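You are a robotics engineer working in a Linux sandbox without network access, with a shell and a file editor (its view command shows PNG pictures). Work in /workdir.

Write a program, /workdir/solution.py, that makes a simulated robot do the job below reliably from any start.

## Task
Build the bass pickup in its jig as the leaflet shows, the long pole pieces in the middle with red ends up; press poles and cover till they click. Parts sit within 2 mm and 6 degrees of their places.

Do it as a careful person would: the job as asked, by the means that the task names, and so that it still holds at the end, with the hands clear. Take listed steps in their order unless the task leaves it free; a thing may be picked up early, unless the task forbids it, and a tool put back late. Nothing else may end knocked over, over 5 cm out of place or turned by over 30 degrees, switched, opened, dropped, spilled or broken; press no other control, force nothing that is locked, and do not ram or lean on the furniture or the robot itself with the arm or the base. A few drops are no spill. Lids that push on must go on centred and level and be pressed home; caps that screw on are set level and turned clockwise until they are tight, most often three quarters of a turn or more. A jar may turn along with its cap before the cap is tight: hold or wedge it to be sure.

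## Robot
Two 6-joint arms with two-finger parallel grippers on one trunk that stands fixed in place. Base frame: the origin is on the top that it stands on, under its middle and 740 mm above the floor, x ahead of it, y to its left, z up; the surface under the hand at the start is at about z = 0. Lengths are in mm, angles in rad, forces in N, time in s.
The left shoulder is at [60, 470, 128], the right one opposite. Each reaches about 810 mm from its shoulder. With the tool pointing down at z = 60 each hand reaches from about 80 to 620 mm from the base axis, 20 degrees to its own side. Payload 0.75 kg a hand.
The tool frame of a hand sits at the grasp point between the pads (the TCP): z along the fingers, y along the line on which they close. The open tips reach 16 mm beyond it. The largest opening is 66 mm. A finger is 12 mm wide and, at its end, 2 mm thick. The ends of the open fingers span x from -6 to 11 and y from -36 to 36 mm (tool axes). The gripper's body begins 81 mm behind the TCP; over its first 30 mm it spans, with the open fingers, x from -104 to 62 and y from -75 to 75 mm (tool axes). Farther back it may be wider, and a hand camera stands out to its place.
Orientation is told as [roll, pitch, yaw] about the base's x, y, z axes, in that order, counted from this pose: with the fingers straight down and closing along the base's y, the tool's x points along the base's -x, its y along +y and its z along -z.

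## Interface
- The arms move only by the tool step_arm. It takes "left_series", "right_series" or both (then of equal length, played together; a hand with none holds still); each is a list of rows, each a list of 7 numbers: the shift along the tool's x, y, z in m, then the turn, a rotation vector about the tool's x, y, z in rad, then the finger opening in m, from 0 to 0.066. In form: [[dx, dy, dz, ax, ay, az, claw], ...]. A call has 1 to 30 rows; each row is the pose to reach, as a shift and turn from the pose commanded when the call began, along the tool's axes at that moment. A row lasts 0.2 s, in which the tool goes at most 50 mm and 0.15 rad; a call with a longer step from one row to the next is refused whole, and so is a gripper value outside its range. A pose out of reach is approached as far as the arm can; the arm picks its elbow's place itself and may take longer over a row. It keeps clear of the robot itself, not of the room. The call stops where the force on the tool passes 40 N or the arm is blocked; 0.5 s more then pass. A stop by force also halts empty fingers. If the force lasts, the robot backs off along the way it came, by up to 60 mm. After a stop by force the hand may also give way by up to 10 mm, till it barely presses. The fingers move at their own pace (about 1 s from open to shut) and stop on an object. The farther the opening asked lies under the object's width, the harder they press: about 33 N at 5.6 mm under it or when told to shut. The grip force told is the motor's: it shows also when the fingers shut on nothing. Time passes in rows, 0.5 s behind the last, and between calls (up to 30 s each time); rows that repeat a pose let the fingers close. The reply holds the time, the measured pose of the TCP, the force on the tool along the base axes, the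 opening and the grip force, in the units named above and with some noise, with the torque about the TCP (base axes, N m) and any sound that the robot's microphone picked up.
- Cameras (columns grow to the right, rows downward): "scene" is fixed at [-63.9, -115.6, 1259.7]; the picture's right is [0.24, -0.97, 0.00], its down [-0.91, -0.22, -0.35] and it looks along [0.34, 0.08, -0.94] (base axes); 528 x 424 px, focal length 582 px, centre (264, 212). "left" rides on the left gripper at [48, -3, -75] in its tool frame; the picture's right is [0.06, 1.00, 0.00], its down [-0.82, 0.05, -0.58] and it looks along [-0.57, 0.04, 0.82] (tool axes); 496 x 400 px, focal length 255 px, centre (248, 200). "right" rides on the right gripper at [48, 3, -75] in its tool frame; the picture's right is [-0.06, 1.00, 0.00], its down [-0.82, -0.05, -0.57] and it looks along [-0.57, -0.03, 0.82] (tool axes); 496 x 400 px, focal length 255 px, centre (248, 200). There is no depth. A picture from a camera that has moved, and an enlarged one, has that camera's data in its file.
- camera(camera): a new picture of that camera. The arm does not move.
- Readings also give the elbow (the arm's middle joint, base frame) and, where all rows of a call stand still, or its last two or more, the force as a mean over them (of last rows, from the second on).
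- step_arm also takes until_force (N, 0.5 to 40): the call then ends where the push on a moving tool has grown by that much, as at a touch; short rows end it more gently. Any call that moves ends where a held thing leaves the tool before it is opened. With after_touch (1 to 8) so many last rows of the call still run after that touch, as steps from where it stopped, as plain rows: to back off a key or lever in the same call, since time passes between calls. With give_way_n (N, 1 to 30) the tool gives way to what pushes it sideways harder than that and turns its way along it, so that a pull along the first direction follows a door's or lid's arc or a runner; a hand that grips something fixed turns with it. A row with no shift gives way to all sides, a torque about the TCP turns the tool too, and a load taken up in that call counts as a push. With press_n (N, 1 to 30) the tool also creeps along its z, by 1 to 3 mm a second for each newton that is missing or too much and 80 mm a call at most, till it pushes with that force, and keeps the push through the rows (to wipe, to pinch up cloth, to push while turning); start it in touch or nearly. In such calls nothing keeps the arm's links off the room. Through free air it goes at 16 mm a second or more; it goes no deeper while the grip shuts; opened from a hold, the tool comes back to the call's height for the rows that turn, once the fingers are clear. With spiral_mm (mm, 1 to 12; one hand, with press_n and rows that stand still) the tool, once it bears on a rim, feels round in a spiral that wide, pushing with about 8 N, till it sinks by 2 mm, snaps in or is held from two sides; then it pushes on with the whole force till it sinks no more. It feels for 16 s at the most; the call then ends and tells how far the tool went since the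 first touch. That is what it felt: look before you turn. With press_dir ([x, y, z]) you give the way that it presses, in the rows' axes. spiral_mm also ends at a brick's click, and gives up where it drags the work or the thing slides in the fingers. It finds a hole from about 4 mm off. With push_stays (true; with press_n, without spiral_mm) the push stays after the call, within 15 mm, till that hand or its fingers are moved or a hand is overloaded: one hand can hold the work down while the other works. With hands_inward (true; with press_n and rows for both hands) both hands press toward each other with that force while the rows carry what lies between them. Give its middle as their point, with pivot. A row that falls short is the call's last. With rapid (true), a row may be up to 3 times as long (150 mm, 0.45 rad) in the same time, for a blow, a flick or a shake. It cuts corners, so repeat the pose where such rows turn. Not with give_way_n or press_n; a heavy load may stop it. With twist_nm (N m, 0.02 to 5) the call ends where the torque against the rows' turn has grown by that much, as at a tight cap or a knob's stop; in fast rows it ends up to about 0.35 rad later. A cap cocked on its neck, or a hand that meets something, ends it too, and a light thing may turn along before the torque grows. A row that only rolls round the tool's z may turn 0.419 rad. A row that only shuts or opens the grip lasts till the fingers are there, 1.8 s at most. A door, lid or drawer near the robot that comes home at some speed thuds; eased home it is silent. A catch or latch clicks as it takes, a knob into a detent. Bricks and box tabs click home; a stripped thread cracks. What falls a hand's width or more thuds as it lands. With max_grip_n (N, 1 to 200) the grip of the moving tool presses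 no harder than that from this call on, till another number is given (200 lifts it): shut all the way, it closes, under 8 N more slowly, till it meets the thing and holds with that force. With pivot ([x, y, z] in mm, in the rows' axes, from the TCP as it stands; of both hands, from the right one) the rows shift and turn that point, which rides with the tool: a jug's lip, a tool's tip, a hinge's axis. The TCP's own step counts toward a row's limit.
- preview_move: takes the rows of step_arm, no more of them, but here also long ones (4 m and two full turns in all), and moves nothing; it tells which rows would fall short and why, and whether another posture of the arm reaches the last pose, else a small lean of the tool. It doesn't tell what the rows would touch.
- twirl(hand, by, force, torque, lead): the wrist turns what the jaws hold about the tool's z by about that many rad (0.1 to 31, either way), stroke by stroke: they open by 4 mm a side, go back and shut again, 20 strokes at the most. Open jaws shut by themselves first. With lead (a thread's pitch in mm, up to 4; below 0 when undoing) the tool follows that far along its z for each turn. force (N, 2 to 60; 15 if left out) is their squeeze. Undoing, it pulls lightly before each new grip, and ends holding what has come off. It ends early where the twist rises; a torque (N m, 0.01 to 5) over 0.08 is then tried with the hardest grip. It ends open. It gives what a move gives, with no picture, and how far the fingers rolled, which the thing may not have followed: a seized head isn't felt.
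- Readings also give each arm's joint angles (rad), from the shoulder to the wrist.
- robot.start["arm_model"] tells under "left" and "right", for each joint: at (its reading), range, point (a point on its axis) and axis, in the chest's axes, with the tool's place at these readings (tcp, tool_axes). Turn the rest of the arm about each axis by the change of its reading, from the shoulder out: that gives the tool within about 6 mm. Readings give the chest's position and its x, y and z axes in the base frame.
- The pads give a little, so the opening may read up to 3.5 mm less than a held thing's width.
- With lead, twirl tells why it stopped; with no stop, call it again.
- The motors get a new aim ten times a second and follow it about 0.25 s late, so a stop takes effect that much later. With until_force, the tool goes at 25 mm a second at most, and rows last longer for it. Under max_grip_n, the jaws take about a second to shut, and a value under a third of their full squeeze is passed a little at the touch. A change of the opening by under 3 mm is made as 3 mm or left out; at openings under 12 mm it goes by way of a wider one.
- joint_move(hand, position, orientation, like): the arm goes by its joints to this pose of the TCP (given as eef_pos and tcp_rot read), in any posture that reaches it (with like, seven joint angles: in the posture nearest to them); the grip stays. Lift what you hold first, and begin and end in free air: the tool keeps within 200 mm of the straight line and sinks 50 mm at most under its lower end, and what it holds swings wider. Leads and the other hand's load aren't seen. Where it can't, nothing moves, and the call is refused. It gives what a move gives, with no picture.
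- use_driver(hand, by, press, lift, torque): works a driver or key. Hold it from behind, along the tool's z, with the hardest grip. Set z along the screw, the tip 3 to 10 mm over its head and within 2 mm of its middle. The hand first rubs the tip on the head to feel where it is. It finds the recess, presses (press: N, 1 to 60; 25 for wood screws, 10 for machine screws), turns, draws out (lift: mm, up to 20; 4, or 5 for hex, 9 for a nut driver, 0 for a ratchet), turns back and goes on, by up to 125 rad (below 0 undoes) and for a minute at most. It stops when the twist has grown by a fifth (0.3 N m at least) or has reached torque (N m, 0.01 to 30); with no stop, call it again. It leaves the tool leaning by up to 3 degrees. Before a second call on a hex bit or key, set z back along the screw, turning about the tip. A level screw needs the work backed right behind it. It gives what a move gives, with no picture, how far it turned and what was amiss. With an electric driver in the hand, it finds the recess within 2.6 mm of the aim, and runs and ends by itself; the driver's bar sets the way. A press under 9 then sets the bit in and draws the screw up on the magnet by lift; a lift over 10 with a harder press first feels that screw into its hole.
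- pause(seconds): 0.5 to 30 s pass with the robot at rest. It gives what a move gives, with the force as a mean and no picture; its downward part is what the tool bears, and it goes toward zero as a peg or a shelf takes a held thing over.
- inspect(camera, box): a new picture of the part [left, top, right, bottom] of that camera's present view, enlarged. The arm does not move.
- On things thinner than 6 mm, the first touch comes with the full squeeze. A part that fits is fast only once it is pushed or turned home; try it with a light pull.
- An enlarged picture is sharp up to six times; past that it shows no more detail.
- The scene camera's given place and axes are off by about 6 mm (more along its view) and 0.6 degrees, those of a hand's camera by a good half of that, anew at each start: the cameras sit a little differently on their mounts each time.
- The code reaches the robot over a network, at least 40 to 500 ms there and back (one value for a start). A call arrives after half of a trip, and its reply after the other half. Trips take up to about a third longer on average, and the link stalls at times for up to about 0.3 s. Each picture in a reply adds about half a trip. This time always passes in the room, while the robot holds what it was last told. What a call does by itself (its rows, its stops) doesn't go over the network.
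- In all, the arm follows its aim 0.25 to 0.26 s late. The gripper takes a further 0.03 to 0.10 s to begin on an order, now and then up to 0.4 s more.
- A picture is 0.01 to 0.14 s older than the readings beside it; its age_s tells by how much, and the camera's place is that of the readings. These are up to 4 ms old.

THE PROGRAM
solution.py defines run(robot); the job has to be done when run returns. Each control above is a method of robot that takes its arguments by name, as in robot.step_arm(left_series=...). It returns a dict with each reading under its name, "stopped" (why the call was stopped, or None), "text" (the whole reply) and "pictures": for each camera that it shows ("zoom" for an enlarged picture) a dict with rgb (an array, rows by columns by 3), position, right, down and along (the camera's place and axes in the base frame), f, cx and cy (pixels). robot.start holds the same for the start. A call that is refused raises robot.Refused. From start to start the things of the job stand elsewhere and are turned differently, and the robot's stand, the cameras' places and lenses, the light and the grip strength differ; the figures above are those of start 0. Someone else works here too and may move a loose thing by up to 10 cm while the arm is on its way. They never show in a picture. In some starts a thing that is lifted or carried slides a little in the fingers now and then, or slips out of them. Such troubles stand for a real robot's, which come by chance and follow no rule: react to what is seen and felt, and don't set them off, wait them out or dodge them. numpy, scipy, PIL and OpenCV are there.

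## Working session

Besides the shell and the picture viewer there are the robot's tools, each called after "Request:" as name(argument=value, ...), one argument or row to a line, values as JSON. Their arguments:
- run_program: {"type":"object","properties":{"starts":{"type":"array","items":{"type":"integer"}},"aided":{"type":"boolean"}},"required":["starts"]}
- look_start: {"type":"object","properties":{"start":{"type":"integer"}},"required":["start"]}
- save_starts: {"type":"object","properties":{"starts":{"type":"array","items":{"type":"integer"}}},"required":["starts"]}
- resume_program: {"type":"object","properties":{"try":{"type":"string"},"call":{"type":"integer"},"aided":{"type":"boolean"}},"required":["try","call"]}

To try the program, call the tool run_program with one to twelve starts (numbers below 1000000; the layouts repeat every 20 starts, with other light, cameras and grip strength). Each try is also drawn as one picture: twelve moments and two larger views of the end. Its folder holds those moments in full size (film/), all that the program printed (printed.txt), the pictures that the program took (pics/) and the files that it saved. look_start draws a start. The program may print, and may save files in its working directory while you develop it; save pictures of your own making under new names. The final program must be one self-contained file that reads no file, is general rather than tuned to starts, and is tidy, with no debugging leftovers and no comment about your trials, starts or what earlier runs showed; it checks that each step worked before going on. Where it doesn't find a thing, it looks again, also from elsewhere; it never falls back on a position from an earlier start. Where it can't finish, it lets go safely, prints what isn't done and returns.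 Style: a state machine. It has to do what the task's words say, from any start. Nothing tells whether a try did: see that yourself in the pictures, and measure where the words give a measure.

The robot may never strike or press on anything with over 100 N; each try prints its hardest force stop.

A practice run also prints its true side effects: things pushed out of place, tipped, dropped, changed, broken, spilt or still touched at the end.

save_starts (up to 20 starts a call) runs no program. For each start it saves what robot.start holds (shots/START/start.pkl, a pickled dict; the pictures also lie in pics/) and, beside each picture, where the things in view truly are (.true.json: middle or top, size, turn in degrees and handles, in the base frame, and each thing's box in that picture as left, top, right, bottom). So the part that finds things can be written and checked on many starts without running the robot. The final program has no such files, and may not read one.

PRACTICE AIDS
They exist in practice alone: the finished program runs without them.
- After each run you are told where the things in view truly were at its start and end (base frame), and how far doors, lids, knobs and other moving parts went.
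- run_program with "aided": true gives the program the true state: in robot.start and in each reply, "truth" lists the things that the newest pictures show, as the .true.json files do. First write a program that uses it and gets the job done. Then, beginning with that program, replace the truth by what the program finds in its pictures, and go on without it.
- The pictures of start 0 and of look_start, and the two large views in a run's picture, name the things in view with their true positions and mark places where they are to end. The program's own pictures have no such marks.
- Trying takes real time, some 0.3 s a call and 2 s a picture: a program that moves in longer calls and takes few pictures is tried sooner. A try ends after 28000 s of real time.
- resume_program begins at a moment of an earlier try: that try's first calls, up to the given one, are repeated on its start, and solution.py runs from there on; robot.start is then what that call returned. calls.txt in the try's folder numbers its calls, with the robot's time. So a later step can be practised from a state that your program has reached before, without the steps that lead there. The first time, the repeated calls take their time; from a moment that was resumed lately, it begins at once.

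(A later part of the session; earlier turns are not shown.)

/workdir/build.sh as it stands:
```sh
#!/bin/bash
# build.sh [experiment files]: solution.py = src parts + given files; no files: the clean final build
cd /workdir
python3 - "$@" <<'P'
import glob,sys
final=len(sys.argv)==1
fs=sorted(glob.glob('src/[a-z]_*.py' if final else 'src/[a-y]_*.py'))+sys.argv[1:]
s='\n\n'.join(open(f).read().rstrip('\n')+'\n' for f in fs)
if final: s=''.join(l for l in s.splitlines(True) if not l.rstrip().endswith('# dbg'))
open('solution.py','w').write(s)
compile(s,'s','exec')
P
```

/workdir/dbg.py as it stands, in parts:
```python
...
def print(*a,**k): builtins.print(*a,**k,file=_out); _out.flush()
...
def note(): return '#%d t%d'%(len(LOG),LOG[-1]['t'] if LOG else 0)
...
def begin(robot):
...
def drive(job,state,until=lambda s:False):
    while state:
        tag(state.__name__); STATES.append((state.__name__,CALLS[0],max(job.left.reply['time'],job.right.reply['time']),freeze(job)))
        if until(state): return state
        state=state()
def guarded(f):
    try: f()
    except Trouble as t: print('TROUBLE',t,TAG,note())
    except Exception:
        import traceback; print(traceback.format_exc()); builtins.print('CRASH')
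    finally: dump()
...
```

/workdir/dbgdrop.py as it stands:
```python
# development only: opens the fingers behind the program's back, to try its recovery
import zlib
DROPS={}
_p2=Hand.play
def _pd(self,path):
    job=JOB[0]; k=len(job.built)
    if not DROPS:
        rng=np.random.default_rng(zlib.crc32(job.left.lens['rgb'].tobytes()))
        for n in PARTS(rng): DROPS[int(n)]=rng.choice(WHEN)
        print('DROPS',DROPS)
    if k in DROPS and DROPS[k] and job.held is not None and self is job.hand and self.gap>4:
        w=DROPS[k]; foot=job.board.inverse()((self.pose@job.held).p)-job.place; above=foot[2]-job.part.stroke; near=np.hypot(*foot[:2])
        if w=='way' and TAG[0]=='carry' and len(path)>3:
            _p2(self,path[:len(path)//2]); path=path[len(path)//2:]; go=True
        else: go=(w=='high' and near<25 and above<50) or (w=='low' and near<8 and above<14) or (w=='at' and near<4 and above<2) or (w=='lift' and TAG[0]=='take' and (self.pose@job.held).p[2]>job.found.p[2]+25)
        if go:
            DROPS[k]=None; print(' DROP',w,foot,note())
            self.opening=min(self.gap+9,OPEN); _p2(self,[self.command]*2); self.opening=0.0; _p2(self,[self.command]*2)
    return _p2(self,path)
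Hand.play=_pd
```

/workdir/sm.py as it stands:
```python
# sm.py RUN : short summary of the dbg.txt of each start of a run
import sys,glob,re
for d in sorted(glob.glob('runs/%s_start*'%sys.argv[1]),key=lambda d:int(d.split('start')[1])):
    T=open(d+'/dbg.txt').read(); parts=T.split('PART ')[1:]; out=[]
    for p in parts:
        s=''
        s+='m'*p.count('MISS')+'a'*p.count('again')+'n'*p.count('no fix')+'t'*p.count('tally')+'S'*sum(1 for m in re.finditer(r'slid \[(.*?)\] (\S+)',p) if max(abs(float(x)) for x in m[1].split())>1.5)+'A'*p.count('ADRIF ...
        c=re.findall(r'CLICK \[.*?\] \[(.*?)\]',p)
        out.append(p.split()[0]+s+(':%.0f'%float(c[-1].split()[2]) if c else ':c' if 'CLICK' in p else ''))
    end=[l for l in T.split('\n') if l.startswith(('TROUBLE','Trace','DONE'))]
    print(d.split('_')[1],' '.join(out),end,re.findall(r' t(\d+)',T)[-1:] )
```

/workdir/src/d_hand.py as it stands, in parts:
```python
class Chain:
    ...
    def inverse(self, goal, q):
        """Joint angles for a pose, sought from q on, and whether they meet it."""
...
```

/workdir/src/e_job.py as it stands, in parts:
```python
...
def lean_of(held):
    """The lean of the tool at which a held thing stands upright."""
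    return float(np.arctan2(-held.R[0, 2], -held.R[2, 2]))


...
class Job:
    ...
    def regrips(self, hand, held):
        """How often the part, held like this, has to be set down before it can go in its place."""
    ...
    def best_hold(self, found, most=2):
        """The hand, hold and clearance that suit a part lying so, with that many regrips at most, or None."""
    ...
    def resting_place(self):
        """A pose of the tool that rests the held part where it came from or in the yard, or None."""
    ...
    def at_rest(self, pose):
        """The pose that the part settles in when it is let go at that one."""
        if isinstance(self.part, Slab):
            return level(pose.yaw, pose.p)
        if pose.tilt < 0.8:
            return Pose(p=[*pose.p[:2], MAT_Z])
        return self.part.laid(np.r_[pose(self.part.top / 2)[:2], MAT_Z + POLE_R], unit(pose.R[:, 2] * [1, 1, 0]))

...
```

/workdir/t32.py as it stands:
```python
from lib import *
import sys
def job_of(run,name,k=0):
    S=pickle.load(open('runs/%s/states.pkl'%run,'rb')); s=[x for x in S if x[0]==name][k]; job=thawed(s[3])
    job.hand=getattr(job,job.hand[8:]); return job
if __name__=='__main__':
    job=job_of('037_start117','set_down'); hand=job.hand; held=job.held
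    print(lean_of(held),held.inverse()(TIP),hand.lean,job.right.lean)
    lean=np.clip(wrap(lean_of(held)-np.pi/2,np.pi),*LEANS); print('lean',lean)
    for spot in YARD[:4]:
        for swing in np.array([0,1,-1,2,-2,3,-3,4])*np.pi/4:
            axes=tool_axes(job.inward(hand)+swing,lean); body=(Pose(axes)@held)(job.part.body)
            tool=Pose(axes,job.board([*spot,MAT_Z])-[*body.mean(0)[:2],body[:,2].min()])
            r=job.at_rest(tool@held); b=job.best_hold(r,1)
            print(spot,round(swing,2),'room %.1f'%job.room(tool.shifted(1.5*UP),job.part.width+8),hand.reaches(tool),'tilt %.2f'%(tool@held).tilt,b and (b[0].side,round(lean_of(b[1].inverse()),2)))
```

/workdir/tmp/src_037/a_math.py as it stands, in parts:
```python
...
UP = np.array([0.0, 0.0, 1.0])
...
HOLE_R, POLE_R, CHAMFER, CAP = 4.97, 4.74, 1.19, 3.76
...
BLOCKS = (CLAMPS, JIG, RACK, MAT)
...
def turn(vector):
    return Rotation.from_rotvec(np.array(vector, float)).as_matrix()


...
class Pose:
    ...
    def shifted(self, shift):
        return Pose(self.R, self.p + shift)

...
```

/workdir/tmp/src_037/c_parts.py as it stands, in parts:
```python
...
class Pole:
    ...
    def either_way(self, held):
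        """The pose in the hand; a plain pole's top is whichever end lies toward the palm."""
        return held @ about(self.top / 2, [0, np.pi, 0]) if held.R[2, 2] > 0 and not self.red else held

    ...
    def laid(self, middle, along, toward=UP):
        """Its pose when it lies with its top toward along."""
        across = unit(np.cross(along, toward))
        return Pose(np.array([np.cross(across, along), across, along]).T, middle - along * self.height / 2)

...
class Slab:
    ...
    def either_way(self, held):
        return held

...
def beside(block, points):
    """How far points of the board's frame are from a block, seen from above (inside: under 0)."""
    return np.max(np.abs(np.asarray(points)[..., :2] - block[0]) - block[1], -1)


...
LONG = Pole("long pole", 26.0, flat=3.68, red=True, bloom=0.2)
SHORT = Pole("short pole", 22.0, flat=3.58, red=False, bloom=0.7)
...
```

```bash
cd /workdir && cat > dbgrun4.py <<'P'
def run(robot):
    job,state=begin(robot)
    guarded(lambda: (drive(job,state,lambda s: len(job.built)>=4),print('DONE',note())))
    guarded(job.wind_up)
P
./build.sh dbg.py dbgrun4.py
```

```text
(no output)
```

Request:
run_program(
  starts=[117,137,157,177,197,217],
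)

```text
start 117: the program ran to its end; ended at 483 s after 525 calls; force stops 0; side effects: none; picture: runs/038_start117/film.png
truly, at the start (base frame, mm): pickup coil middle [471.0, -142.0, 18.0], turned -133.0 degrees; pickup coil middle [448.0, -261.0, 18.0], turned 12.0 degrees; short pole piece middle [380.0, 165.0, 23.0], turned -90.0 degrees; long pole piece middle [425.0, 165.0, 25.0], turned -90.0 degrees; long pole piece middle [335.0, 165.0, 25.0], turned -90.0 degrees; short pole piece middle [380.0, 81.0, 23.0], turned -90.0 degrees; short pole piece middle [425.0, 81.0, 23.0], turned -90.0 degrees; long pole piece middle [380.0, 123.0, 25.0], turned -90.0 degrees; long pole piece middle [459.0, 93.0, 17.0], turned -18.0 degrees; short pole piece middle [335.0, 123.0, 23.0], turned -90.0 degrees; pickup cover middle [205.0, -245.0, 17.0], turned 88.0 degrees; pickup baseplate middle [345.0, -50.0, 29.0], turned -90.0 degrees; pickup project board middle [365.0, -50.0, 16.0], turned -90.0 degrees; pickup leaflet middle [641.0, -78.0, 133.0], turned -89.0 degrees; orange patch plug middle [292.0, -489.0, 7.0], turned 172.0 degrees; orange patch plug middle [328.0, -489.0, 7.0], turned 11.0 degrees
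truly, at the end (base frame, mm): pickup coil middle [471.0, -142.0, 18.0], turned -133.0 degrees; pickup coil middle [448.0, -261.0, 18.0], turned 12.0 degrees; short pole piece middle [380.0, 165.0, 23.0], turned -90.0 degrees; long pole piece middle [357.0, -40.0, 41.0], turned -86.0 degrees; long pole piece middle [332.0, -59.0, 41.0], turned -89.0 degrees; short pole piece middle [380.0, 81.0, 23.0], turned -90.0 degrees; short pole piece middle [425.0, 81.0, 23.0], turned -90.0 degrees; long pole piece middle [357.0, -59.0, 41.0], turned -90.0 degrees; long pole piece middle [332.0, -40.0, 41.0], turned 57.0 degrees; short pole piece middle [335.0, 123.0, 23.0], turned -90.0 degrees; pickup cover middle [205.0, -245.0, 17.0], turned 88.0 degrees; orange patch plug middle [292.0, -489.0, 7.0], turned 172.0 degrees; red patch plug middle [253.0, -489.0, 7.0], turned 8.0 degrees; orange patch plug middle [328.0, -489.0, 7.0], turned 11.0 degrees; red patch plug middle [217.0, -489.0, 7.0], turned 155.0 degrees; pickup baseplate middle [344.0, -50.0, 29.0], turned -90.0 degrees

start 137: the program ran to its end; ended at 680 s after 515 calls; force stops 0; side effects: none; picture: runs/038_start137/film.png
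truly, at the start (base frame, mm): pickup coil middle [471.0, -142.0, 18.0], turned -133.0 degrees; pickup coil middle [448.0, -261.0, 18.0], turned 12.0 degrees; short pole piece middle [380.0, 165.0, 23.0], turned -90.0 degrees; long pole piece middle [425.0, 165.0, 25.0], turned -90.0 degrees; long pole piece middle [335.0, 165.0, 25.0], turned -90.0 degrees; short pole piece middle [380.0, 81.0, 23.0], turned -90.0 degrees; short pole piece middle [425.0, 81.0, 23.0], turned -90.0 degrees; long pole piece middle [380.0, 123.0, 25.0], turned -90.0 degrees; long pole piece middle [459.0, 93.0, 17.0], turned -18.0 degrees; short pole piece middle [335.0, 123.0, 23.0], turned -90.0 degrees; pickup cover middle [205.0, -245.0, 17.0], turned 88.0 degrees; pickup baseplate middle [345.0, -50.0, 29.0], turned -90.0 degrees; pickup project board middle [365.0, -50.0, 16.0], turned -90.0 degrees; pickup leaflet middle [641.0, -78.0, 133.0], turned -89.0 degrees; tour t-shirt middle [364.0, 436.0, 35.0], its own corners (two of the hem, then the upper outer ends) [[388.0, 376.0, 1.0], [341.0, 427.0, 1.0], [375.0, 542.0, 1.0], [403.0, 460.0, 1.0]], the middle of its top edge [386.0, 452.0, 77.0], 17% lying open
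truly, at the end (base frame, mm): pickup coil middle [471.0, -142.0, 18.0], turned -133.0 degrees; pickup coil middle [448.0, -261.0, 18.0], turned 12.0 degrees; short pole piece middle [380.0, 165.0, 23.0], turned -90.0 degrees; long pole piece middle [357.0, -40.0, 41.0], turned -89.0 degrees; long pole piece middle [332.0, -59.0, 41.0], turned -85.0 degrees; short pole piece middle [380.0, 81.0, 23.0], turned -90.0 degrees; short pole piece middle [425.0, 81.0, 23.0], turned -90.0 degrees; long pole piece middle [357.0, -59.0, 41.0], turned -89.0 degrees; long pole piece middle [332.0, -40.0, 41.0], turned 80.0 degrees; short pole piece middle [335.0, 123.0, 23.0], turned -90.0 degrees; pickup cover middle [204.0, -245.0, 17.0], turned 88.0 degrees; tour t-shirt middle [364.0, 436.0, 35.0], its own corners (two of the hem, then the upper outer ends) [[388.0, 376.0, 1.0], [341.0, 427.0, 1.0], [375.0, 542.0, 1.0], [403.0, 460.0, 1.0]], the middle of its top edge [386.0, 452.0, 77.0], 17% lying open; orange patch plug middle [292.0, -489.0, 7.0], turned 172.0 degrees; red patch plug middle [253.0, -489.0, 7.0], turned 8.0 degrees; orange patch plug middle [328.0, -489.0, 7.0], turned 11.0 degrees; pickup baseplate middle [344.0, -49.0, 29.0], turned -90.0 degrees

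start 157: the program ran to its end; ended at 463 s after 547 calls; force stops 0; side effects: none; picture: runs/038_start157/film.png
truly, at the start (base frame, mm): pickup coil middle [471.0, -142.0, 18.0], turned -133.0 degrees; pickup coil middle [448.0, -261.0, 18.0], turned 12.0 degrees; short pole piece middle [380.0, 165.0, 23.0], turned -90.0 degrees; long pole piece middle [425.0, 165.0, 25.0], turned -90.0 degrees; long pole piece middle [335.0, 165.0, 25.0], turned -90.0 degrees; short pole piece middle [380.0, 81.0, 23.0], turned -90.0 degrees; short pole piece middle [425.0, 81.0, 23.0], turned -90.0 degrees; long pole piece middle [380.0, 123.0, 25.0], turned -90.0 degrees; long pole piece middle [459.0, 93.0, 17.0], turned -18.0 degrees; short pole piece middle [335.0, 123.0, 23.0], turned -90.0 degrees; pickup cover middle [205.0, -245.0, 17.0], turned 88.0 degrees; pickup baseplate middle [345.0, -50.0, 29.0], turned -90.0 degrees; pickup project board middle [365.0, -50.0, 16.0], turned -90.0 degrees; tour t-shirt middle [364.0, 436.0, 35.0], its own corners (two of the hem, then the upper outer ends) [[388.0, 376.0, 1.0], [341.0, 427.0, 1.0], [375.0, 542.0, 1.0], [403.0, 460.0, 1.0]], the middle of its top edge [386.0, 452.0, 77.0], 17% lying open; pickup leaflet middle [641.0, -78.0, 133.0], turned -89.0 degrees
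truly, at the end (base frame, mm): pickup coil middle [471.0, -142.0, 18.0], turned -133.0 degrees; pickup coil middle [448.0, -261.0, 18.0], turned 12.0 degrees; short pole piece middle [380.0, 165.0, 23.0], turned -90.0 degrees; long pole piece middle [357.0, -40.0, 41.0], turned -90.0 degrees; long pole piece middle [332.0, -59.0, 41.0], turned -90.0 degrees; short pole piece middle [380.0, 81.0, 23.0], turned -90.0 degrees; short pole piece middle [425.0, 81.0, 23.0], turned -90.0 degrees; long pole piece middle [357.0, -59.0, 41.0], turned -91.0 degrees; long pole piece middle [332.0, -40.0, 41.0], turned 61.0 degrees; short pole piece middle [335.0, 123.0, 23.0], turned -90.0 degrees; pickup cover middle [205.0, -245.0, 17.0], turned 88.0 degrees; tour t-shirt middle [364.0, 436.0, 35.0], its own corners (two of the hem, then the upper outer ends) [[388.0, 376.0, 1.0], [341.0, 427.0, 1.0], [375.0, 542.0, 1.0], [403.0, 460.0, 1.0]], the middle of its top edge [386.0, 452.0, 77.0], 17% lying open; orange patch plug middle [292.0, -489.0, 7.0], turned 172.0 degrees; red patch plug middle [253.0, -489.0, 7.0], turned 8.0 degrees; orange patch plug middle [328.0, -489.0, 7.0], turned 11.0 degrees; pickup baseplate middle [344.0, -50.0, 29.0], turned -90.0 degrees

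start 177: the program ran to its end; ended at 561 s after 589 calls; force stops 0; side effects: none; picture: runs/038_start177/film.png
truly, at the start (base frame, mm): pickup coil middle [471.0, -142.0, 18.0], turned -133.0 degrees; pickup coil middle [448.0, -261.0, 18.0], turned 12.0 degrees; short pole piece middle [380.0, 165.0, 23.0], turned -90.0 degrees; long pole piece middle [425.0, 165.0, 25.0], turned -90.0 degrees; long pole piece middle [335.0, 165.0, 25.0], turned -90.0 degrees; short pole piece middle [380.0, 81.0, 23.0], turned -90.0 degrees; short pole piece middle [425.0, 81.0, 23.0], turned -90.0 degrees; long pole piece middle [380.0, 123.0, 25.0], turned -90.0 degrees; long pole piece middle [459.0, 93.0, 17.0], turned -18.0 degrees; short pole piece middle [335.0, 123.0, 23.0], turned -90.0 degrees; pickup cover middle [205.0, -245.0, 17.0], turned 88.0 degrees; pickup baseplate middle [345.0, -50.0, 29.0], turned -90.0 degrees; pickup project board middle [365.0, -50.0, 16.0], turned -90.0 degrees; pickup leaflet middle [641.0, -78.0, 133.0], turned -89.0 degrees; tour t-shirt middle [364.0, 436.0, 35.0], its own corners (two of the hem, then the upper outer ends) [[388.0, 376.0, 1.0], [341.0, 427.0, 1.0], [375.0, 542.0, 1.0], [403.0, 460.0, 1.0]], the middle of its top edge [386.0, 452.0, 77.0], 17% lying open
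truly, at the end (base frame, mm): pickup coil middle [471.0, -142.0, 18.0], turned -133.0 degrees; pickup coil middle [448.0, -261.0, 18.0], turned 12.0 degrees; short pole piece middle [380.0, 165.0, 23.0], turned -90.0 degrees; long pole piece middle [357.0, -40.0, 41.0], turned -90.0 degrees; long pole piece middle [332.0, -59.0, 41.0], turned -89.0 degrees; short pole piece middle [380.0, 81.0, 23.0], turned -90.0 degrees; short pole piece middle [425.0, 81.0, 23.0], turned -90.0 degrees; long pole piece middle [357.0, -59.0, 41.0], turned -91.0 degrees; long pole piece middle [332.0, -40.0, 41.0], turned 73.0 degrees; short pole piece middle [335.0, 123.0, 23.0], turned -90.0 degrees; pickup cover middle [204.0, -245.0, 17.0], turned 88.0 degrees; tour t-shirt middle [364.0, 436.0, 35.0], its own corners (two of the hem, then the upper outer ends) [[388.0, 376.0, 1.0], [341.0, 427.0, 1.0], [375.0, 542.0, 1.0], [403.0, 460.0, 1.0]], the middle of its top edge [386.0, 452.0, 77.0], 17% lying open; orange patch plug middle [292.0, -489.0, 7.0], turned 172.0 degrees; red patch plug middle [253.0, -489.0, 7.0], turned 8.0 degrees; orange patch plug middle [328.0, -489.0, 7.0], turned 11.0 degrees; pickup baseplate middle [344.0, -49.0, 29.0], turned -90.0 degrees

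start 197: the program ran to its end; ended at 527 s after 513 calls; force stops 0; side effects: none; picture: runs/038_start197/film.png
truly, at the start (base frame, mm): pickup coil middle [471.0, -142.0, 18.0], turned -133.0 degrees; pickup coil middle [448.0, -261.0, 18.0], turned 12.0 degrees; short pole piece middle [380.0, 165.0, 23.0], turned -90.0 degrees; long pole piece middle [425.0, 165.0, 25.0], turned -90.0 degrees; long pole piece middle [335.0, 165.0, 25.0], turned -90.0 degrees; short pole piece middle [380.0, 81.0, 23.0], turned -90.0 degrees; short pole piece middle [425.0, 81.0, 23.0], turned -90.0 degrees; long pole piece middle [380.0, 123.0, 25.0], turned -90.0 degrees; long pole piece middle [459.0, 93.0, 17.0], turned -18.0 degrees; short pole piece middle [335.0, 123.0, 23.0], turned -90.0 degrees; pickup cover middle [205.0, -245.0, 17.0], turned 88.0 degrees; pickup baseplate middle [345.0, -50.0, 29.0], turned -90.0 degrees; pickup project board middle [365.0, -50.0, 16.0], turned -90.0 degrees; tour t-shirt middle [364.0, 436.0, 35.0], its own corners (two of the hem, then the upper outer ends) [[388.0, 376.0, 1.0], [341.0, 427.0, 1.0], [375.0, 542.0, 1.0], [403.0, 460.0, 1.0]], the middle of its top edge [386.0, 452.0, 77.0], 17% lying open; pickup leaflet middle [641.0, -78.0, 133.0], turned -89.0 degrees
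truly, at the end (base frame, mm): pickup coil middle [471.0, -142.0, 18.0], turned -133.0 degrees; pickup coil middle [448.0, -261.0, 18.0], turned 12.0 degrees; short pole piece middle [380.0, 165.0, 23.0], turned -90.0 degrees; long pole piece middle [357.0, -40.0, 41.0], turned -89.0 degrees; long pole piece middle [332.0, -59.0, 41.0], turned -89.0 degrees; short pole piece middle [380.0, 81.0, 23.0], turned -90.0 degrees; short pole piece middle [425.0, 81.0, 23.0], turned -90.0 degrees; long pole piece middle [357.0, -59.0, 41.0], turned -90.0 degrees; long pole piece middle [332.0, -40.0, 41.0], turned 83.0 degrees; short pole piece middle [335.0, 123.0, 23.0], turned -90.0 degrees; pickup cover middle [205.0, -245.0, 17.0], turned 88.0 degrees; tour t-shirt middle [364.0, 436.0, 35.0], its own corners (two of the hem, then the upper outer ends) [[388.0, 376.0, 1.0], [341.0, 427.0, 1.0], [375.0, 542.0, 1.0], [403.0, 460.0, 1.0]], the middle of its top edge [386.0, 452.0, 77.0], 17% lying open; orange patch plug middle [292.0, -489.0, 7.0], turned 172.0 degrees; red patch plug middle [253.0, -489.0, 7.0], turned 8.0 degrees; orange patch plug middle [328.0, -489.0, 7.0], turned 11.0 degrees; pickup baseplate middle [344.0, -50.0, 29.0], turned -90.0 degrees

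start 217: the program ran to its end; ended at 580 s after 524 calls; force stops 0; side effects: none; picture: runs/038_start217/film.png
truly, at the start (base frame, mm): pickup coil middle [471.0, -142.0, 18.0], turned -133.0 degrees; pickup coil middle [448.0, -261.0, 18.0], turned 12.0 degrees; short pole piece middle [380.0, 165.0, 23.0], turned -90.0 degrees; long pole piece middle [425.0, 165.0, 25.0], turned -90.0 degrees; long pole piece middle [335.0, 165.0, 25.0], turned -90.0 degrees; short pole piece middle [380.0, 81.0, 23.0], turned -90.0 degrees; short pole piece middle [425.0, 81.0, 23.0], turned -90.0 degrees; long pole piece middle [380.0, 123.0, 25.0], turned -90.0 degrees; long pole piece middle [459.0, 93.0, 17.0], turned -18.0 degrees; short pole piece middle [335.0, 123.0, 23.0], turned -90.0 degrees; pickup cover middle [205.0, -245.0, 17.0], turned 88.0 degrees; pickup baseplate middle [345.0, -50.0, 29.0], turned -90.0 degrees; pickup project board middle [365.0, -50.0, 16.0], turned -90.0 degrees; pickup leaflet middle [641.0, -78.0, 133.0], turned -89.0 degrees; tour t-shirt middle [364.0, 436.0, 35.0], its own corners (two of the hem, then the upper outer ends) [[388.0, 376.0, 1.0], [341.0, 427.0, 1.0], [375.0, 542.0, 1.0], [403.0, 461.0, 1.0]], the middle of its top edge [386.0, 452.0, 77.0], 17% lying open; orange patch plug middle [328.0, -489.0, 7.0], turned 11.0 degrees
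truly, at the end (base frame, mm): pickup coil middle [471.0, -142.0, 18.0], turned -133.0 degrees; pickup coil middle [448.0, -261.0, 18.0], turned 12.0 degrees; short pole piece middle [380.0, 165.0, 23.0], turned -90.0 degrees; long pole piece middle [357.0, -40.0, 41.0], turned -89.0 degrees; long pole piece middle [332.0, -59.0, 41.0], turned -89.0 degrees; short pole piece middle [380.0, 81.0, 23.0], turned -90.0 degrees; short pole piece middle [425.0, 81.0, 23.0], turned -90.0 degrees; long pole piece middle [357.0, -59.0, 41.0], turned -90.0 degrees; long pole piece middle [332.0, -40.0, 41.0], turned 59.0 degrees; short pole piece middle [335.0, 123.0, 23.0], turned -90.0 degrees; pickup cover middle [205.0, -245.0, 17.0], turned 88.0 degrees; tour t-shirt middle [364.0, 436.0, 35.0], its own corners (two of the hem, then the upper outer ends) [[388.0, 376.0, 1.0], [341.0, 427.0, 1.0], [375.0, 542.0, 1.0], [403.0, 461.0, 1.0]], the middle of its top edge [386.0, 452.0, 77.0], 17% lying open; orange patch plug middle [292.0, -489.0, 7.0], turned 172.0 degrees; red patch plug middle [253.0, -489.0, 7.0], turned 8.0 degrees; orange patch plug middle [328.0, -489.0, 7.0], turned 11.0 degrees; pickup baseplate middle [344.0, -49.0, 29.0], turned -90.0 degrees
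```

```bash
cd /workdir && python3 sm.py 038; for s in 117 137 157 177 197 217; do echo == $s; sed -n '/PART 3/,$p' runs/038_start$s/dbg.txt | grep -E "hold|SETDOWN| rest|GONE|MISS|LOST|BLOCK|ADRIFT|slid" | sed -E 's/^.*( rest)/\1/' | cut -c1-110; done
```

```text
start117 0:17 1:4 2:10 3tDD:10 ['DONE #78 t477'] ['477']
start137 0:6 1:7 2:7 3ntSDD:11 ['DONE #78 t672'] ['672']
start157 0Q:12 1:4 2:8 3tSDD:7 ['DONE #81 t458'] ['458']
start177 0m:11 1:11 2:7 3mtSDD:8 ['DONE #88 t555'] ['555']
start197 0:9 1:8 2:12 3tDD:11 ['DONE #78 t521'] ['521']
start217 0:10 1:10 2:12 3tSDD:7 ['DONE #78 t573'] ['573']
== 117
 hold left lean 2.07 [-1.08  0.   13.  ] 4.5 at [118.03 155.93  16.74] tilt 90.0 #56 t278
 SETDOWN [-80.02 205.3   30.12] lean 2.09 #60 t312
 rest -0.4 [0.6 1.4 9.8] #61 t321
 hold left lean 1.03 [-0.93 -0.   13.  ] 8.0 at [-79.9  212.38  16.74] tilt 90.0 #61 t321
  slid [-0.73  0.02  1.4 ] 0.7 #64 t367
 SETDOWN [-80.03 212.54  35.08] lean 1.04 #65 t370
 rest -0.2 [-0.7 -1.2  9.1] #66 t379
 hold left lean 0.48 [-0.  -0.  13.5] 8.0 at [-81.13 199.09  12.  ] tilt 0.0 #66 t379
== 137
 hold left lean 2.07 [-1.08  0.   13.  ] 4.5 at [117.93 155.97  16.74] tilt 90.0 #56 t391
 SETDOWN [-80.  205.7  30.1] lean 2.10 #60 t438
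 rest 0.6 [-0.2  2.8  8.6] #61 t451
 hold left lean 1.03 [-0.93 -0.   13.  ] 8.0 at [-80.96 213.31  16.74] tilt 90.0 #61 t451
  slid [-0.38 -0.09  1.88] 0.9 #64 t513
 SETDOWN [-79.97 212.43  36.59] lean 1.05 #65 t517
 rest -0.1 [-3.7  1.  10.1] #66 t532
 hold left lean 0.46 [-0.   0.  13.5] 8.0 at [-81.18 199.19  12.  ] tilt 0.0 #66 t532
  slid [0.18 0.03 1.08] 0.3 #68 t590
== 157
 hold left lean 2.07 [-1.08  0.   13.  ] 4.5 at [118.01 155.96  16.74] tilt 90.0 #59 t280
  slid [ 0.25 -0.05 -1.21] 1.5 #62 t308
 SETDOWN [-80.01 205.44  30.11] lean 2.10 #63 t312
 rest -0.3 [-3.2  6.1 10.3] #64 t320
 hold left lean 1.03 [-0.93  0.   13.  ] 8.0 at [-80.06 212.46  16.74] tilt 90.0 #64 t320
  slid [-0.31 -0.14  1.86] 2.3 #67 t362
 SETDOWN [-79.95 213.06  37.05] lean 1.07 #68 t366
 rest -0.5 [-4.1  4.2  9.8] #69 t375
 hold left lean 0.46 [ 0.   0.  13.5] 8.0 at [-81.66 199.84  12.  ] tilt 0.0 #69 t375
== 177
 hold left lean -1.82 [-2.13  0.   13.  ] 2.0 at [117.7  156.34  16.74] tilt 90.0 #61 t313
 SETDOWN [-80.02 194.25  30.25] lean -1.78 #65 t350
 rest 0.8 [ 0.7 -2.6  8.9] #66 t358
 hold left lean 1.03 [-0.93  0.   13.  ] 8.0 at [-80.42 186.68  16.74] tilt 90.0 #66 t358
  slid [-0.52  0.16  1.6 ] 2.5 #69 t406
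 SETDOWN [-80.08 214.75  35.63] lean 1.07 #70 t412
 rest -0.5 [-3.7  4.7  8.8] #71 t422
 hold left lean 0.48 [-0.   0.  13.5] 8.0 at [-81.4  199.79  12.  ] tilt 0.0 #71 t422
 MISS #77 t481
== 197
 hold left lean 2.07 [-1.08  0.   13.  ] 4.5 at [118.03 155.94  16.74] tilt 90.0 #56 t303
 SETDOWN [-79.99 206.41  30.05] lean 2.12 #60 t341
 rest 0.4 [0.9 0.9 9.3] #61 t352
 hold left lean 1.03 [-0.93  0.   13.  ] 8.0 at [-80.56 212.25  16.74] tilt 90.0 #61 t352
  slid [-0.93  0.07  1.37] 0.7 #64 t401
 SETDOWN [-80.12 212.44  35.96] lean 1.04 #65 t405
 rest -0.2 [ 0.4 -0.4  9.2] #66 t415
 hold left lean 0.48 [-0.   0.  13.5] 8.0 at [-79.88 199.69  12.  ] tilt 0.0 #66 t415
== 217
 hold left lean 2.07 [-1.08 -0.   13.  ] 4.5 at [117.95 155.97  16.74] tilt 90.0 #56 t337
 SETDOWN [-80.05 205.56  31.09] lean 2.10 #60 t376
 rest 0.8 [-0.7  3.4  9.3] #61 t387
 hold left lean 1.03 [-0.93 -0.   13.  ] 8.0 at [-80.57 212.77  16.74] tilt 90.0 #61 t387
  slid [-0.41  0.06  1.61] 2.2 #64 t440
 SETDOWN [-80.1  212.58  35.39] lean 1.07 #65 t444
 rest -0.0 [-0.3  0.3  9.9] #66 t456
 hold left lean 0.48 [-0.  -0.  13.5] 8.0 at [-80.3  199.57  12.  ] tilt 0.0 #66 t456
```

```bash
cd /workdir && cat > t33.py <<'P'
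# planning for poles lying anywhere
from t32 import *
from collections import Counter
import time
rng=np.random.default_rng(0); C=Counter()
for run in ('037_start117','037_start108','037_start105'):
    job=job_of(run,'choose_hold',3); job.is_free=lambda p:True
    for n in range(30):
        job.part=(LONG,SHORT)[n%2]
        while True:
            xy=rng.uniform([-150,-150],[185,330]); d=[beside(b,xy) for b in BLOCKS]
            if min(np.abs(d))>13 and d[0]>0: break
        z=next((b[2] for b,dd in zip(BLOCKS,d) if dd<0),0.0)
        found=job.part.laid(job.board([*xy,z+POLE_R]),turn(rng.uniform(0,6.28)*UP)[:,0]); seq=[]; t=time.time()
        for k in range(4):
            c=job.best_hold(found)
            if c is None: seq.append('NOHOLD'); break
            job.hand,hold,cl=c; job.found=found; job.held=job.part.either_way(hold.inverse()).shifted(rng.normal(0,1,3)*[1,0,1])
            room=job.room(found@hold,job.part.width+2*cl)
            seq.append('%s%.2f/%.0f'%(job.hand.side[0],lean_of(job.held),room))
            if not job.regrips(job.hand,job.held): break
            tool=job.resting_place()
            if tool is None: seq.append('NOREST'); break
            found=job.at_rest(tool@job.held)
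        C[len(seq),seq[-1][:2]=='NO']+=1
        if seq[-1][:2]=='NO' or len(seq)>3 or float(seq[0].split('/')[1])<1: print(run,job.part.name,xy.round(),z,seq,'%.1f'%(time.time()-t))
print(C)
P
time python3 t33.py
```

```text
Counter({(2, False): 78, (3, False): 12})
real	0m21.974s
user	0m22.108s
sys	0m0.032s
```

```bash
cd /workdir && cat > dbgd2.py <<'P'
PARTS=lambda rng:rng.choice(8,3,replace=False)
WHEN=['way','way','high','lift','low']
P
sed 's/>=4/>=8/' dbgrun4.py > dbgrun8.py; ./build.sh dbg.py dbgdrop.py dbgd2.py dbgrun8.py
```

```text
(no output)
```

Request:
run_program(
  starts=[40,41,45,48,52,53],
)

```text
start 40: the program ran to its end; ended at 2000 s after 1519 calls; force stops 0; side effects: none; picture: runs/039_start40/film.png
truly, at the start (base frame, mm): pickup coil middle [393.0, -140.0, 18.0], turned -3.0 degrees; pickup coil middle [486.0, -223.0, 18.0], turned -98.0 degrees; short pole piece middle [380.0, 165.0, 23.0], turned -90.0 degrees; long pole piece middle [425.0, 165.0, 25.0], turned -90.0 degrees; long pole piece middle [335.0, 165.0, 25.0], turned -90.0 degrees; short pole piece middle [380.0, 81.0, 23.0], turned -90.0 degrees; short pole piece middle [425.0, 81.0, 23.0], turned -90.0 degrees; long pole piece middle [380.0, 123.0, 25.0], turned -90.0 degrees; long pole piece middle [425.0, 123.0, 25.0], turned -90.0 degrees; short pole piece middle [335.0, 123.0, 23.0], turned -90.0 degrees; pickup cover middle [211.0, -132.0, 18.0], turned -89.0 degrees; pickup baseplate middle [345.0, -50.0, 29.0], turned -90.0 degrees; pickup project board middle [365.0, -50.0, 16.0], turned -90.0 degrees; tour t-shirt middle [364.0, 436.0, 35.0], its own corners (two of the hem, then the upper outer ends) [[388.0, 376.0,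 1.0], [341.0, 427.0, 1.0], [375.0, 542.0, 1.0], [403.0, 460.0, 1.0]], the middle of its top edge [386.0, 452.0, 77.0], 17% lying open; pickup leaflet middle [636.0, -56.0, 133.0], turned -88.0 degrees
truly, at the end (base frame, mm): pickup coil middle [390.0, -135.0, 18.0], turned -2.0 degrees; pickup coil middle [484.0, -218.0, 18.0], turned -97.0 degrees; short pole piece middle [355.0, -74.0, 39.0], turned -90.0 degrees; long pole piece middle [329.0, -36.0, 41.0], turned -89.0 degrees; long pole piece middle [354.0, -36.0, 41.0], turned 97.0 degrees; short pole piece middle [354.0, -17.0, 39.0], turned -89.0 degrees; short pole piece middle [329.0, -17.0, 39.0], turned -90.0 degrees; long pole piece middle [354.0, -55.0, 41.0], turned -75.0 degrees; long pole piece middle [329.0, -55.0, 41.0], turned -89.0 degrees; short pole piece middle [330.0, -74.0, 39.0], turned -59.0 degrees; pickup cover middle [206.0, -128.0, 17.0], turned -90.0 degrees; tour t-shirt middle [364.0, 436.0, 35.0], its own corners (two of the hem, then the upper outer ends) [[388.0, 376.0, 1.0], [341.0, 427.0, 1.0], [375.0, 542.0, 1.0], [403.0, 460.0, 1.0]], the middle of its top edge [386.0, 452.0, 77.0], 17% lying open; orange patch plug middle [292.0, -489.0, 7.0], turned 172.0 degrees; red patch plug middle [253.0, -489.0, 7.0], turned 8.0 degrees; orange patch plug middle [328.0, -489.0, 7.0], turned 11.0 degrees; pickup baseplate middle [342.0, -46.0, 29.0], turned -90.0 degrees

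start 41: the program ran to its end; ended at 887 s after 848 calls; force stops 0; side effects: none; picture: runs/039_start41/film.png
truly, at the start (base frame, mm): pickup coil middle [455.0, 8.0, 18.0], turned -61.0 degrees; pickup coil middle [449.0, -99.0, 18.0], turned -15.0 degrees; short pole piece middle [380.0, 165.0, 23.0], turned -90.0 degrees; long pole piece middle [425.0, 165.0, 25.0], turned -90.0 degrees; long pole piece middle [335.0, 165.0, 25.0], turned -90.0 degrees; short pole piece middle [380.0, 81.0, 23.0], turned -90.0 degrees; short pole piece middle [425.0, 81.0, 23.0], turned -90.0 degrees; long pole piece middle [380.0, 123.0, 25.0], turned -90.0 degrees; long pole piece middle [425.0, 123.0, 25.0], turned -90.0 degrees; short pole piece middle [335.0, 123.0, 23.0], turned -90.0 degrees; pickup cover middle [226.0, -181.0, 22.0], turned -127.0 degrees; pickup baseplate middle [345.0, -50.0, 29.0], turned -90.0 degrees; pickup project board middle [365.0, -50.0, 16.0], turned -90.0 degrees; pickup leaflet middle [627.0, -70.0, 133.0], turned -90.0 degrees; tour t-shirt middle [364.0, 436.0, 35.0], its own corners (two of the hem, then the upper outer ends) [[388.0, 376.0, 1.0], [341.0, 427.0, 1.0], [375.0, 542.0, 1.0], [403.0, 460.0, 1.0]], the middle of its top edge [386.0, 452.0, 77.0], 17% lying open
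truly, at the end (base frame, mm): pickup coil middle [455.0, 8.0, 18.0], turned -61.0 degrees; pickup coil middle [449.0, -99.0, 18.0], turned -15.0 degrees; short pole piece middle [284.0, -255.0, 23.0], turned 9.0 degrees; long pole piece middle [332.0, -40.0, 41.0], turned -91.0 degrees; long pole piece middle [357.0, -40.0, 41.0], turned -90.0 degrees; long pole piece middle [357.0, -59.0, 41.0], turned -91.0 degrees; long pole piece middle [332.0, -59.0, 41.0], turned -90.0 degrees; pickup cover middle [226.0, -181.0, 22.0], turned -127.0 degrees; tour t-shirt middle [364.0, 436.0, 35.0], its own corners (two of the hem, then the upper outer ends) [[388.0, 376.0, 1.0], [341.0, 427.0, 1.0], [375.0, 542.0, 1.0], [403.0, 460.0, 1.0]], the middle of its top edge [386.0, 452.0, 77.0], 17% lying open; orange patch plug middle [292.0, -489.0, 7.0], turned 172.0 degrees; orange patch plug middle [328.0, -489.0, 7.0], turned 11.0 degrees; red patch plug middle [253.0, -489.0, 7.0], turned 8.0 degrees; red patch plug middle [217.0, -489.0, 7.0], turned 155.0 degrees; orange patch lead middle [310.0, -600.0, 3.0]; red patch lead middle [235.0, -600.0, 3.0]; pickup baseplate middle [344.0, -50.0, 29.0], turned -90.0 degrees

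start 45: the program ran to its end; ended at 1070 s after 1164 calls; force stops 0; side effects: none; picture: runs/039_start45/film.png
truly, at the start (base frame, mm): pickup coil middle [452.0, 27.0, 18.0], turned 11.0 degrees; pickup coil middle [468.0, -190.0, 18.0], turned 105.0 degrees; short pole piece middle [380.0, 215.0, 23.0], turned -90.0 degrees; long pole piece middle [425.0, 215.0, 25.0], turned -90.0 degrees; long pole piece middle [335.0, 215.0, 25.0], turned -90.0 degrees; short pole piece middle [380.0, 131.0, 23.0], turned -90.0 degrees; short pole piece middle [425.0, 131.0, 23.0], turned -90.0 degrees; long pole piece middle [380.0, 173.0, 25.0], turned -90.0 degrees; long pole piece middle [425.0, 173.0, 25.0], turned -90.0 degrees; short pole piece middle [335.0, 173.0, 23.0], turned -90.0 degrees; pickup cover middle [205.0, -116.0, 18.0], turned 111.0 degrees; pickup baseplate middle [345.0, 0.0, 29.0], turned -90.0 degrees; pickup project board middle [365.0, 0.0, 16.0], turned -90.0 degrees; pickup leaflet middle [636.0, -20.0, 133.0], turned -90.0 degrees; tour t-shirt middle [364.0, 486.0, 35.0], its own corners (two of the hem, then the upper outer ends) [[388.0, 426.0, 1.0], [341.0, 477.0, 1.0], [375.0, 592.0, 1.0], [403.0, 510.0, 1.0]], the middle of its top edge [386.0, 502.0, 77.0], 17% lying open
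truly, at the end (base frame, mm): pickup coil middle [452.0, 28.0, 18.0], turned 10.0 degrees; pickup coil middle [468.0, -190.0, 18.0], turned 105.0 degrees; short pole piece middle [357.0, 28.0, 39.0], turned -90.0 degrees; long pole piece middle [332.0, 9.0, 41.0], turned -89.0 degrees; long pole piece middle [357.0, 9.0, 41.0], turned -83.0 degrees; short pole piece middle [332.0, 28.0, 39.0], turned -90.0 degrees; short pole piece middle [332.0, -29.0, 39.0], turned -87.0 degrees; long pole piece middle [357.0, -10.0, 41.0], turned -170.0 degrees; long pole piece middle [332.0, -10.0, 41.0], turned -90.0 degrees; short pole piece middle [357.0, -29.0, 39.0], turned 174.0 degrees; pickup cover middle [204.0, -116.0, 18.0], turned 111.0 degrees; orange patch plug middle [292.0, -439.0, 7.0], turned 172.0 degrees; tour t-shirt middle [364.0, 486.0, 35.0], its own corners (two of the hem, then the upper outer ends) [[388.0, 426.0, 1.0], [341.0, 477.0, 1.0], [375.0, 592.0, 1.0], [403.0, 510.0, 1.0]], the middle of its top edge [386.0, 502.0, 77.0], 17% lying open; red patch plug middle [253.0, -439.0, 7.0], turned 8.0 degrees; orange patch plug middle [328.0, -439.0, 7.0], turned 11.0 degrees; orange patch lead middle [310.0, -550.0, 3.0]

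start 48: the program ran to its end; ended at 933 s after 956 calls; force stops 0; side effects: none; picture: runs/039_start48/film.png
truly, at the start (base frame, mm): pickup coil middle [330.0, -308.0, 18.0], turned -49.0 degrees; pickup coil middle [430.0, -168.0, 18.0], turned 143.0 degrees; short pole piece middle [330.0, 115.0, 23.0], turned -90.0 degrees; long pole piece middle [375.0, 115.0, 25.0], turned -90.0 degrees; long pole piece middle [285.0, 115.0, 25.0], turned -90.0 degrees; short pole piece middle [330.0, 31.0, 23.0], turned -90.0 degrees; short pole piece middle [375.0, 31.0, 23.0], turned -90.0 degrees; long pole piece middle [330.0, 73.0, 25.0], turned -90.0 degrees; long pole piece middle [375.0, 73.0, 25.0], turned -90.0 degrees; short pole piece middle [285.0, 73.0, 23.0], turned -90.0 degrees; pickup cover middle [197.0, -210.0, 22.0], turned 44.0 degrees; pickup baseplate middle [295.0, -100.0, 29.0], turned -90.0 degrees; pickup project board middle [315.0, -100.0, 16.0], turned -90.0 degrees; pickup leaflet middle [591.0, -99.0, 133.0], turned -90.0 degrees; tour t-shirt middle [314.0, 386.0, 35.0], its own corners (two of the hem, then the upper outer ends) [[338.0, 326.0, 1.0], [291.0, 377.0, 1.0], [325.0, 492.0, 1.0], [353.0, 410.0, 1.0]], the middle of its top edge [336.0, 402.0, 77.0], 17% lying open; orange patch plug middle [278.0, -539.0, 7.0], turned 11.0 degrees
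truly, at the end (base frame, mm): pickup coil middle [330.0, -308.0, 18.0], turned -49.0 degrees; pickup coil middle [430.0, -168.0, 18.0], turned 143.0 degrees; short pole piece middle [307.0, -129.0, 39.0], turned -90.0 degrees; long pole piece middle [282.0, -91.0, 41.0], turned -89.0 degrees; long pole piece middle [307.0, -91.0, 41.0], turned -89.0 degrees; short pole piece middle [307.0, -72.0, 39.0], turned -90.0 degrees; short pole piece middle [282.0, -72.0, 39.0], turned -91.0 degrees; long pole piece middle [307.0, -110.0, 41.0], turned -149.0 degrees; long pole piece middle [282.0, -110.0, 41.0], turned -89.0 degrees; short pole piece middle [282.0, -129.0, 39.0], turned -90.0 degrees; pickup cover middle [197.0, -210.0, 22.0], turned 44.0 degrees; pickup baseplate middle [294.0, -101.0, 29.0], turned -90.0 degrees; orange patch plug middle [278.0, -539.0, 7.0], turned 11.0 degrees; pickup project board middle [315.0, -100.0, 16.0], turned -90.0 degrees; orange patch plug middle [242.0, -539.0, 7.0], turned 172.0 degrees; red patch plug middle [203.0, -539.0, 7.0], turned 8.0 degrees

start 52: the program ran to its end; ended at 1224 s after 1194 calls; force stops 0; side effects: none; picture: runs/039_start52/film.png
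truly, at the start (base frame, mm): pickup coil middle [465.0, -248.0, 18.0], turned 59.0 degrees; pickup coil middle [465.0, -101.0, 18.0], turned 96.0 degrees; short pole piece middle [380.0, 165.0, 23.0], turned -90.0 degrees; long pole piece middle [425.0, 165.0, 25.0], turned -90.0 degrees; long pole piece middle [335.0, 165.0, 25.0], turned -90.0 degrees; short pole piece middle [380.0, 81.0, 23.0], turned -90.0 degrees; short pole piece middle [425.0, 81.0, 23.0], turned -90.0 degrees; long pole piece middle [380.0, 123.0, 25.0], turned -90.0 degrees; long pole piece middle [425.0, 123.0, 25.0], turned -90.0 degrees; short pole piece middle [335.0, 123.0, 23.0], turned -90.0 degrees; pickup cover middle [195.0, -214.0, 16.0], turned -84.0 degrees; pickup baseplate middle [345.0, -50.0, 29.0], turned -90.0 degrees; pickup project board middle [365.0, -50.0, 16.0], turned -90.0 degrees; pickup leaflet middle [625.0, -59.0, 133.0], turned -91.0 degrees; tour t-shirt middle [364.0, 436.0, 35.0], its own corners (two of the hem, then the upper outer ends) [[388.0, 376.0, 1.0], [341.0, 427.0, 1.0], [375.0, 542.0, 1.0], [403.0, 460.0, 1.0]], the middle of its top edge [386.0, 452.0, 77.0], 17% lying open
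truly, at the end (base frame, mm): pickup coil middle [465.0, -248.0, 18.0], turned 59.0 degrees; pickup coil middle [465.0, -101.0, 18.0], turned 96.0 degrees; short pole piece middle [358.0, -78.0, 39.0], turned -92.0 degrees; long pole piece middle [333.0, -40.0, 41.0], turned -98.0 degrees; long pole piece middle [358.0, -40.0, 41.0], turned 151.0 degrees; short pole piece middle [357.0, -21.0, 39.0], turned -89.0 degrees; short pole piece middle [332.0, -21.0, 39.0], turned -90.0 degrees; long pole piece middle [358.0, -59.0, 41.0], turned -90.0 degrees; long pole piece middle [333.0, -59.0, 41.0], turned -91.0 degrees; short pole piece middle [333.0, -78.0, 39.0], turned -88.0 degrees; pickup cover middle [194.0, -214.0, 16.0], turned -85.0 degrees; tour t-shirt middle [364.0, 436.0, 35.0], its own corners (two of the hem, then the upper outer ends) [[388.0, 376.0, 1.0], [341.0, 427.0, 1.0], [375.0, 542.0, 1.0], [403.0, 460.0, 1.0]], the middle of its top edge [386.0, 452.0, 77.0], 17% lying open; orange patch plug middle [292.0, -489.0, 7.0], turned 172.0 degrees; orange patch plug middle [328.0, -489.0, 7.0], turned 11.0 degrees; pickup baseplate middle [345.0, -50.0, 29.0], turned -90.0 degrees; orange patch lead middle [310.0, -600.0, 3.0]

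start 53: the program ran to its end; ended at 736 s after 675 calls; force stops 0; side effects: none; picture: runs/039_start53/film.png
truly, at the start (base frame, mm): pickup coil middle [463.0, 17.0, 18.0], turned 123.0 degrees; pickup coil middle [378.0, -215.0, 18.0], turned -95.0 degrees; short pole piece middle [380.0, 165.0, 23.0], turned -90.0 degrees; long pole piece middle [425.0, 165.0, 25.0], turned -90.0 degrees; long pole piece middle [335.0, 165.0, 25.0], turned -90.0 degrees; short pole piece middle [380.0, 81.0, 23.0], turned -90.0 degrees; short pole piece middle [425.0, 81.0, 23.0], turned -90.0 degrees; long pole piece middle [380.0, 123.0, 25.0], turned -90.0 degrees; long pole piece middle [425.0, 123.0, 25.0], turned -90.0 degrees; short pole piece middle [335.0, 123.0, 23.0], turned -90.0 degrees; pickup cover middle [227.0, -170.0, 22.0], turned 89.0 degrees; pickup baseplate middle [345.0, -50.0, 29.0], turned -90.0 degrees; pickup project board middle [365.0, -50.0, 16.0], turned -90.0 degrees; tour t-shirt middle [364.0, 436.0, 35.0], its own corners (two of the hem, then the upper outer ends) [[388.0, 376.0, 1.0], [341.0, 427.0, 1.0], [375.0, 542.0, 1.0], [403.0, 460.0, 1.0]], the middle of its top edge [386.0, 452.0, 77.0], 17% lying open; pickup leaflet middle [622.0, -22.0, 133.0], turned -89.0 degrees
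truly, at the end (base frame, mm): pickup coil middle [463.0, 17.0, 18.0], turned 123.0 degrees; pickup coil middle [378.0, -215.0, 18.0], turned -95.0 degrees; short pole piece middle [380.0, 165.0, 23.0], turned -90.0 degrees; long pole piece middle [425.0, 165.0, 25.0], turned -90.0 degrees; long pole piece middle [345.0, -45.0, 37.0], turned -89.0 degrees; short pole piece middle [380.0, 81.0, 23.0], turned -90.0 degrees; short pole piece middle [425.0, 81.0, 23.0], turned -90.0 degrees; long pole piece middle [357.0, -60.0, 41.0], turned -90.0 degrees; long pole piece middle [332.0, -60.0, 41.0], turned -88.0 degrees; short pole piece middle [335.0, 123.0, 23.0], turned -90.0 degrees; pickup cover middle [227.0, -170.0, 22.0], turned 89.0 degrees; tour t-shirt middle [364.0, 436.0, 35.0], its own corners (two of the hem, then the upper outer ends) [[388.0, 376.0, 1.0], [341.0, 427.0, 1.0], [375.0, 542.0, 1.0], [403.0, 460.0, 1.0]], the middle of its top edge [386.0, 452.0, 77.0], 17% lying open; orange patch plug middle [292.0, -489.0, 7.0], turned 172.0 degrees; red patch plug middle [253.0, -489.0, 7.0], turned 8.0 degrees; orange patch plug middle [328.0, -489.0, 7.0], turned 11.0 degrees; pickup baseplate middle [344.0, -51.0, 29.0], turned -90.0 degrees
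```

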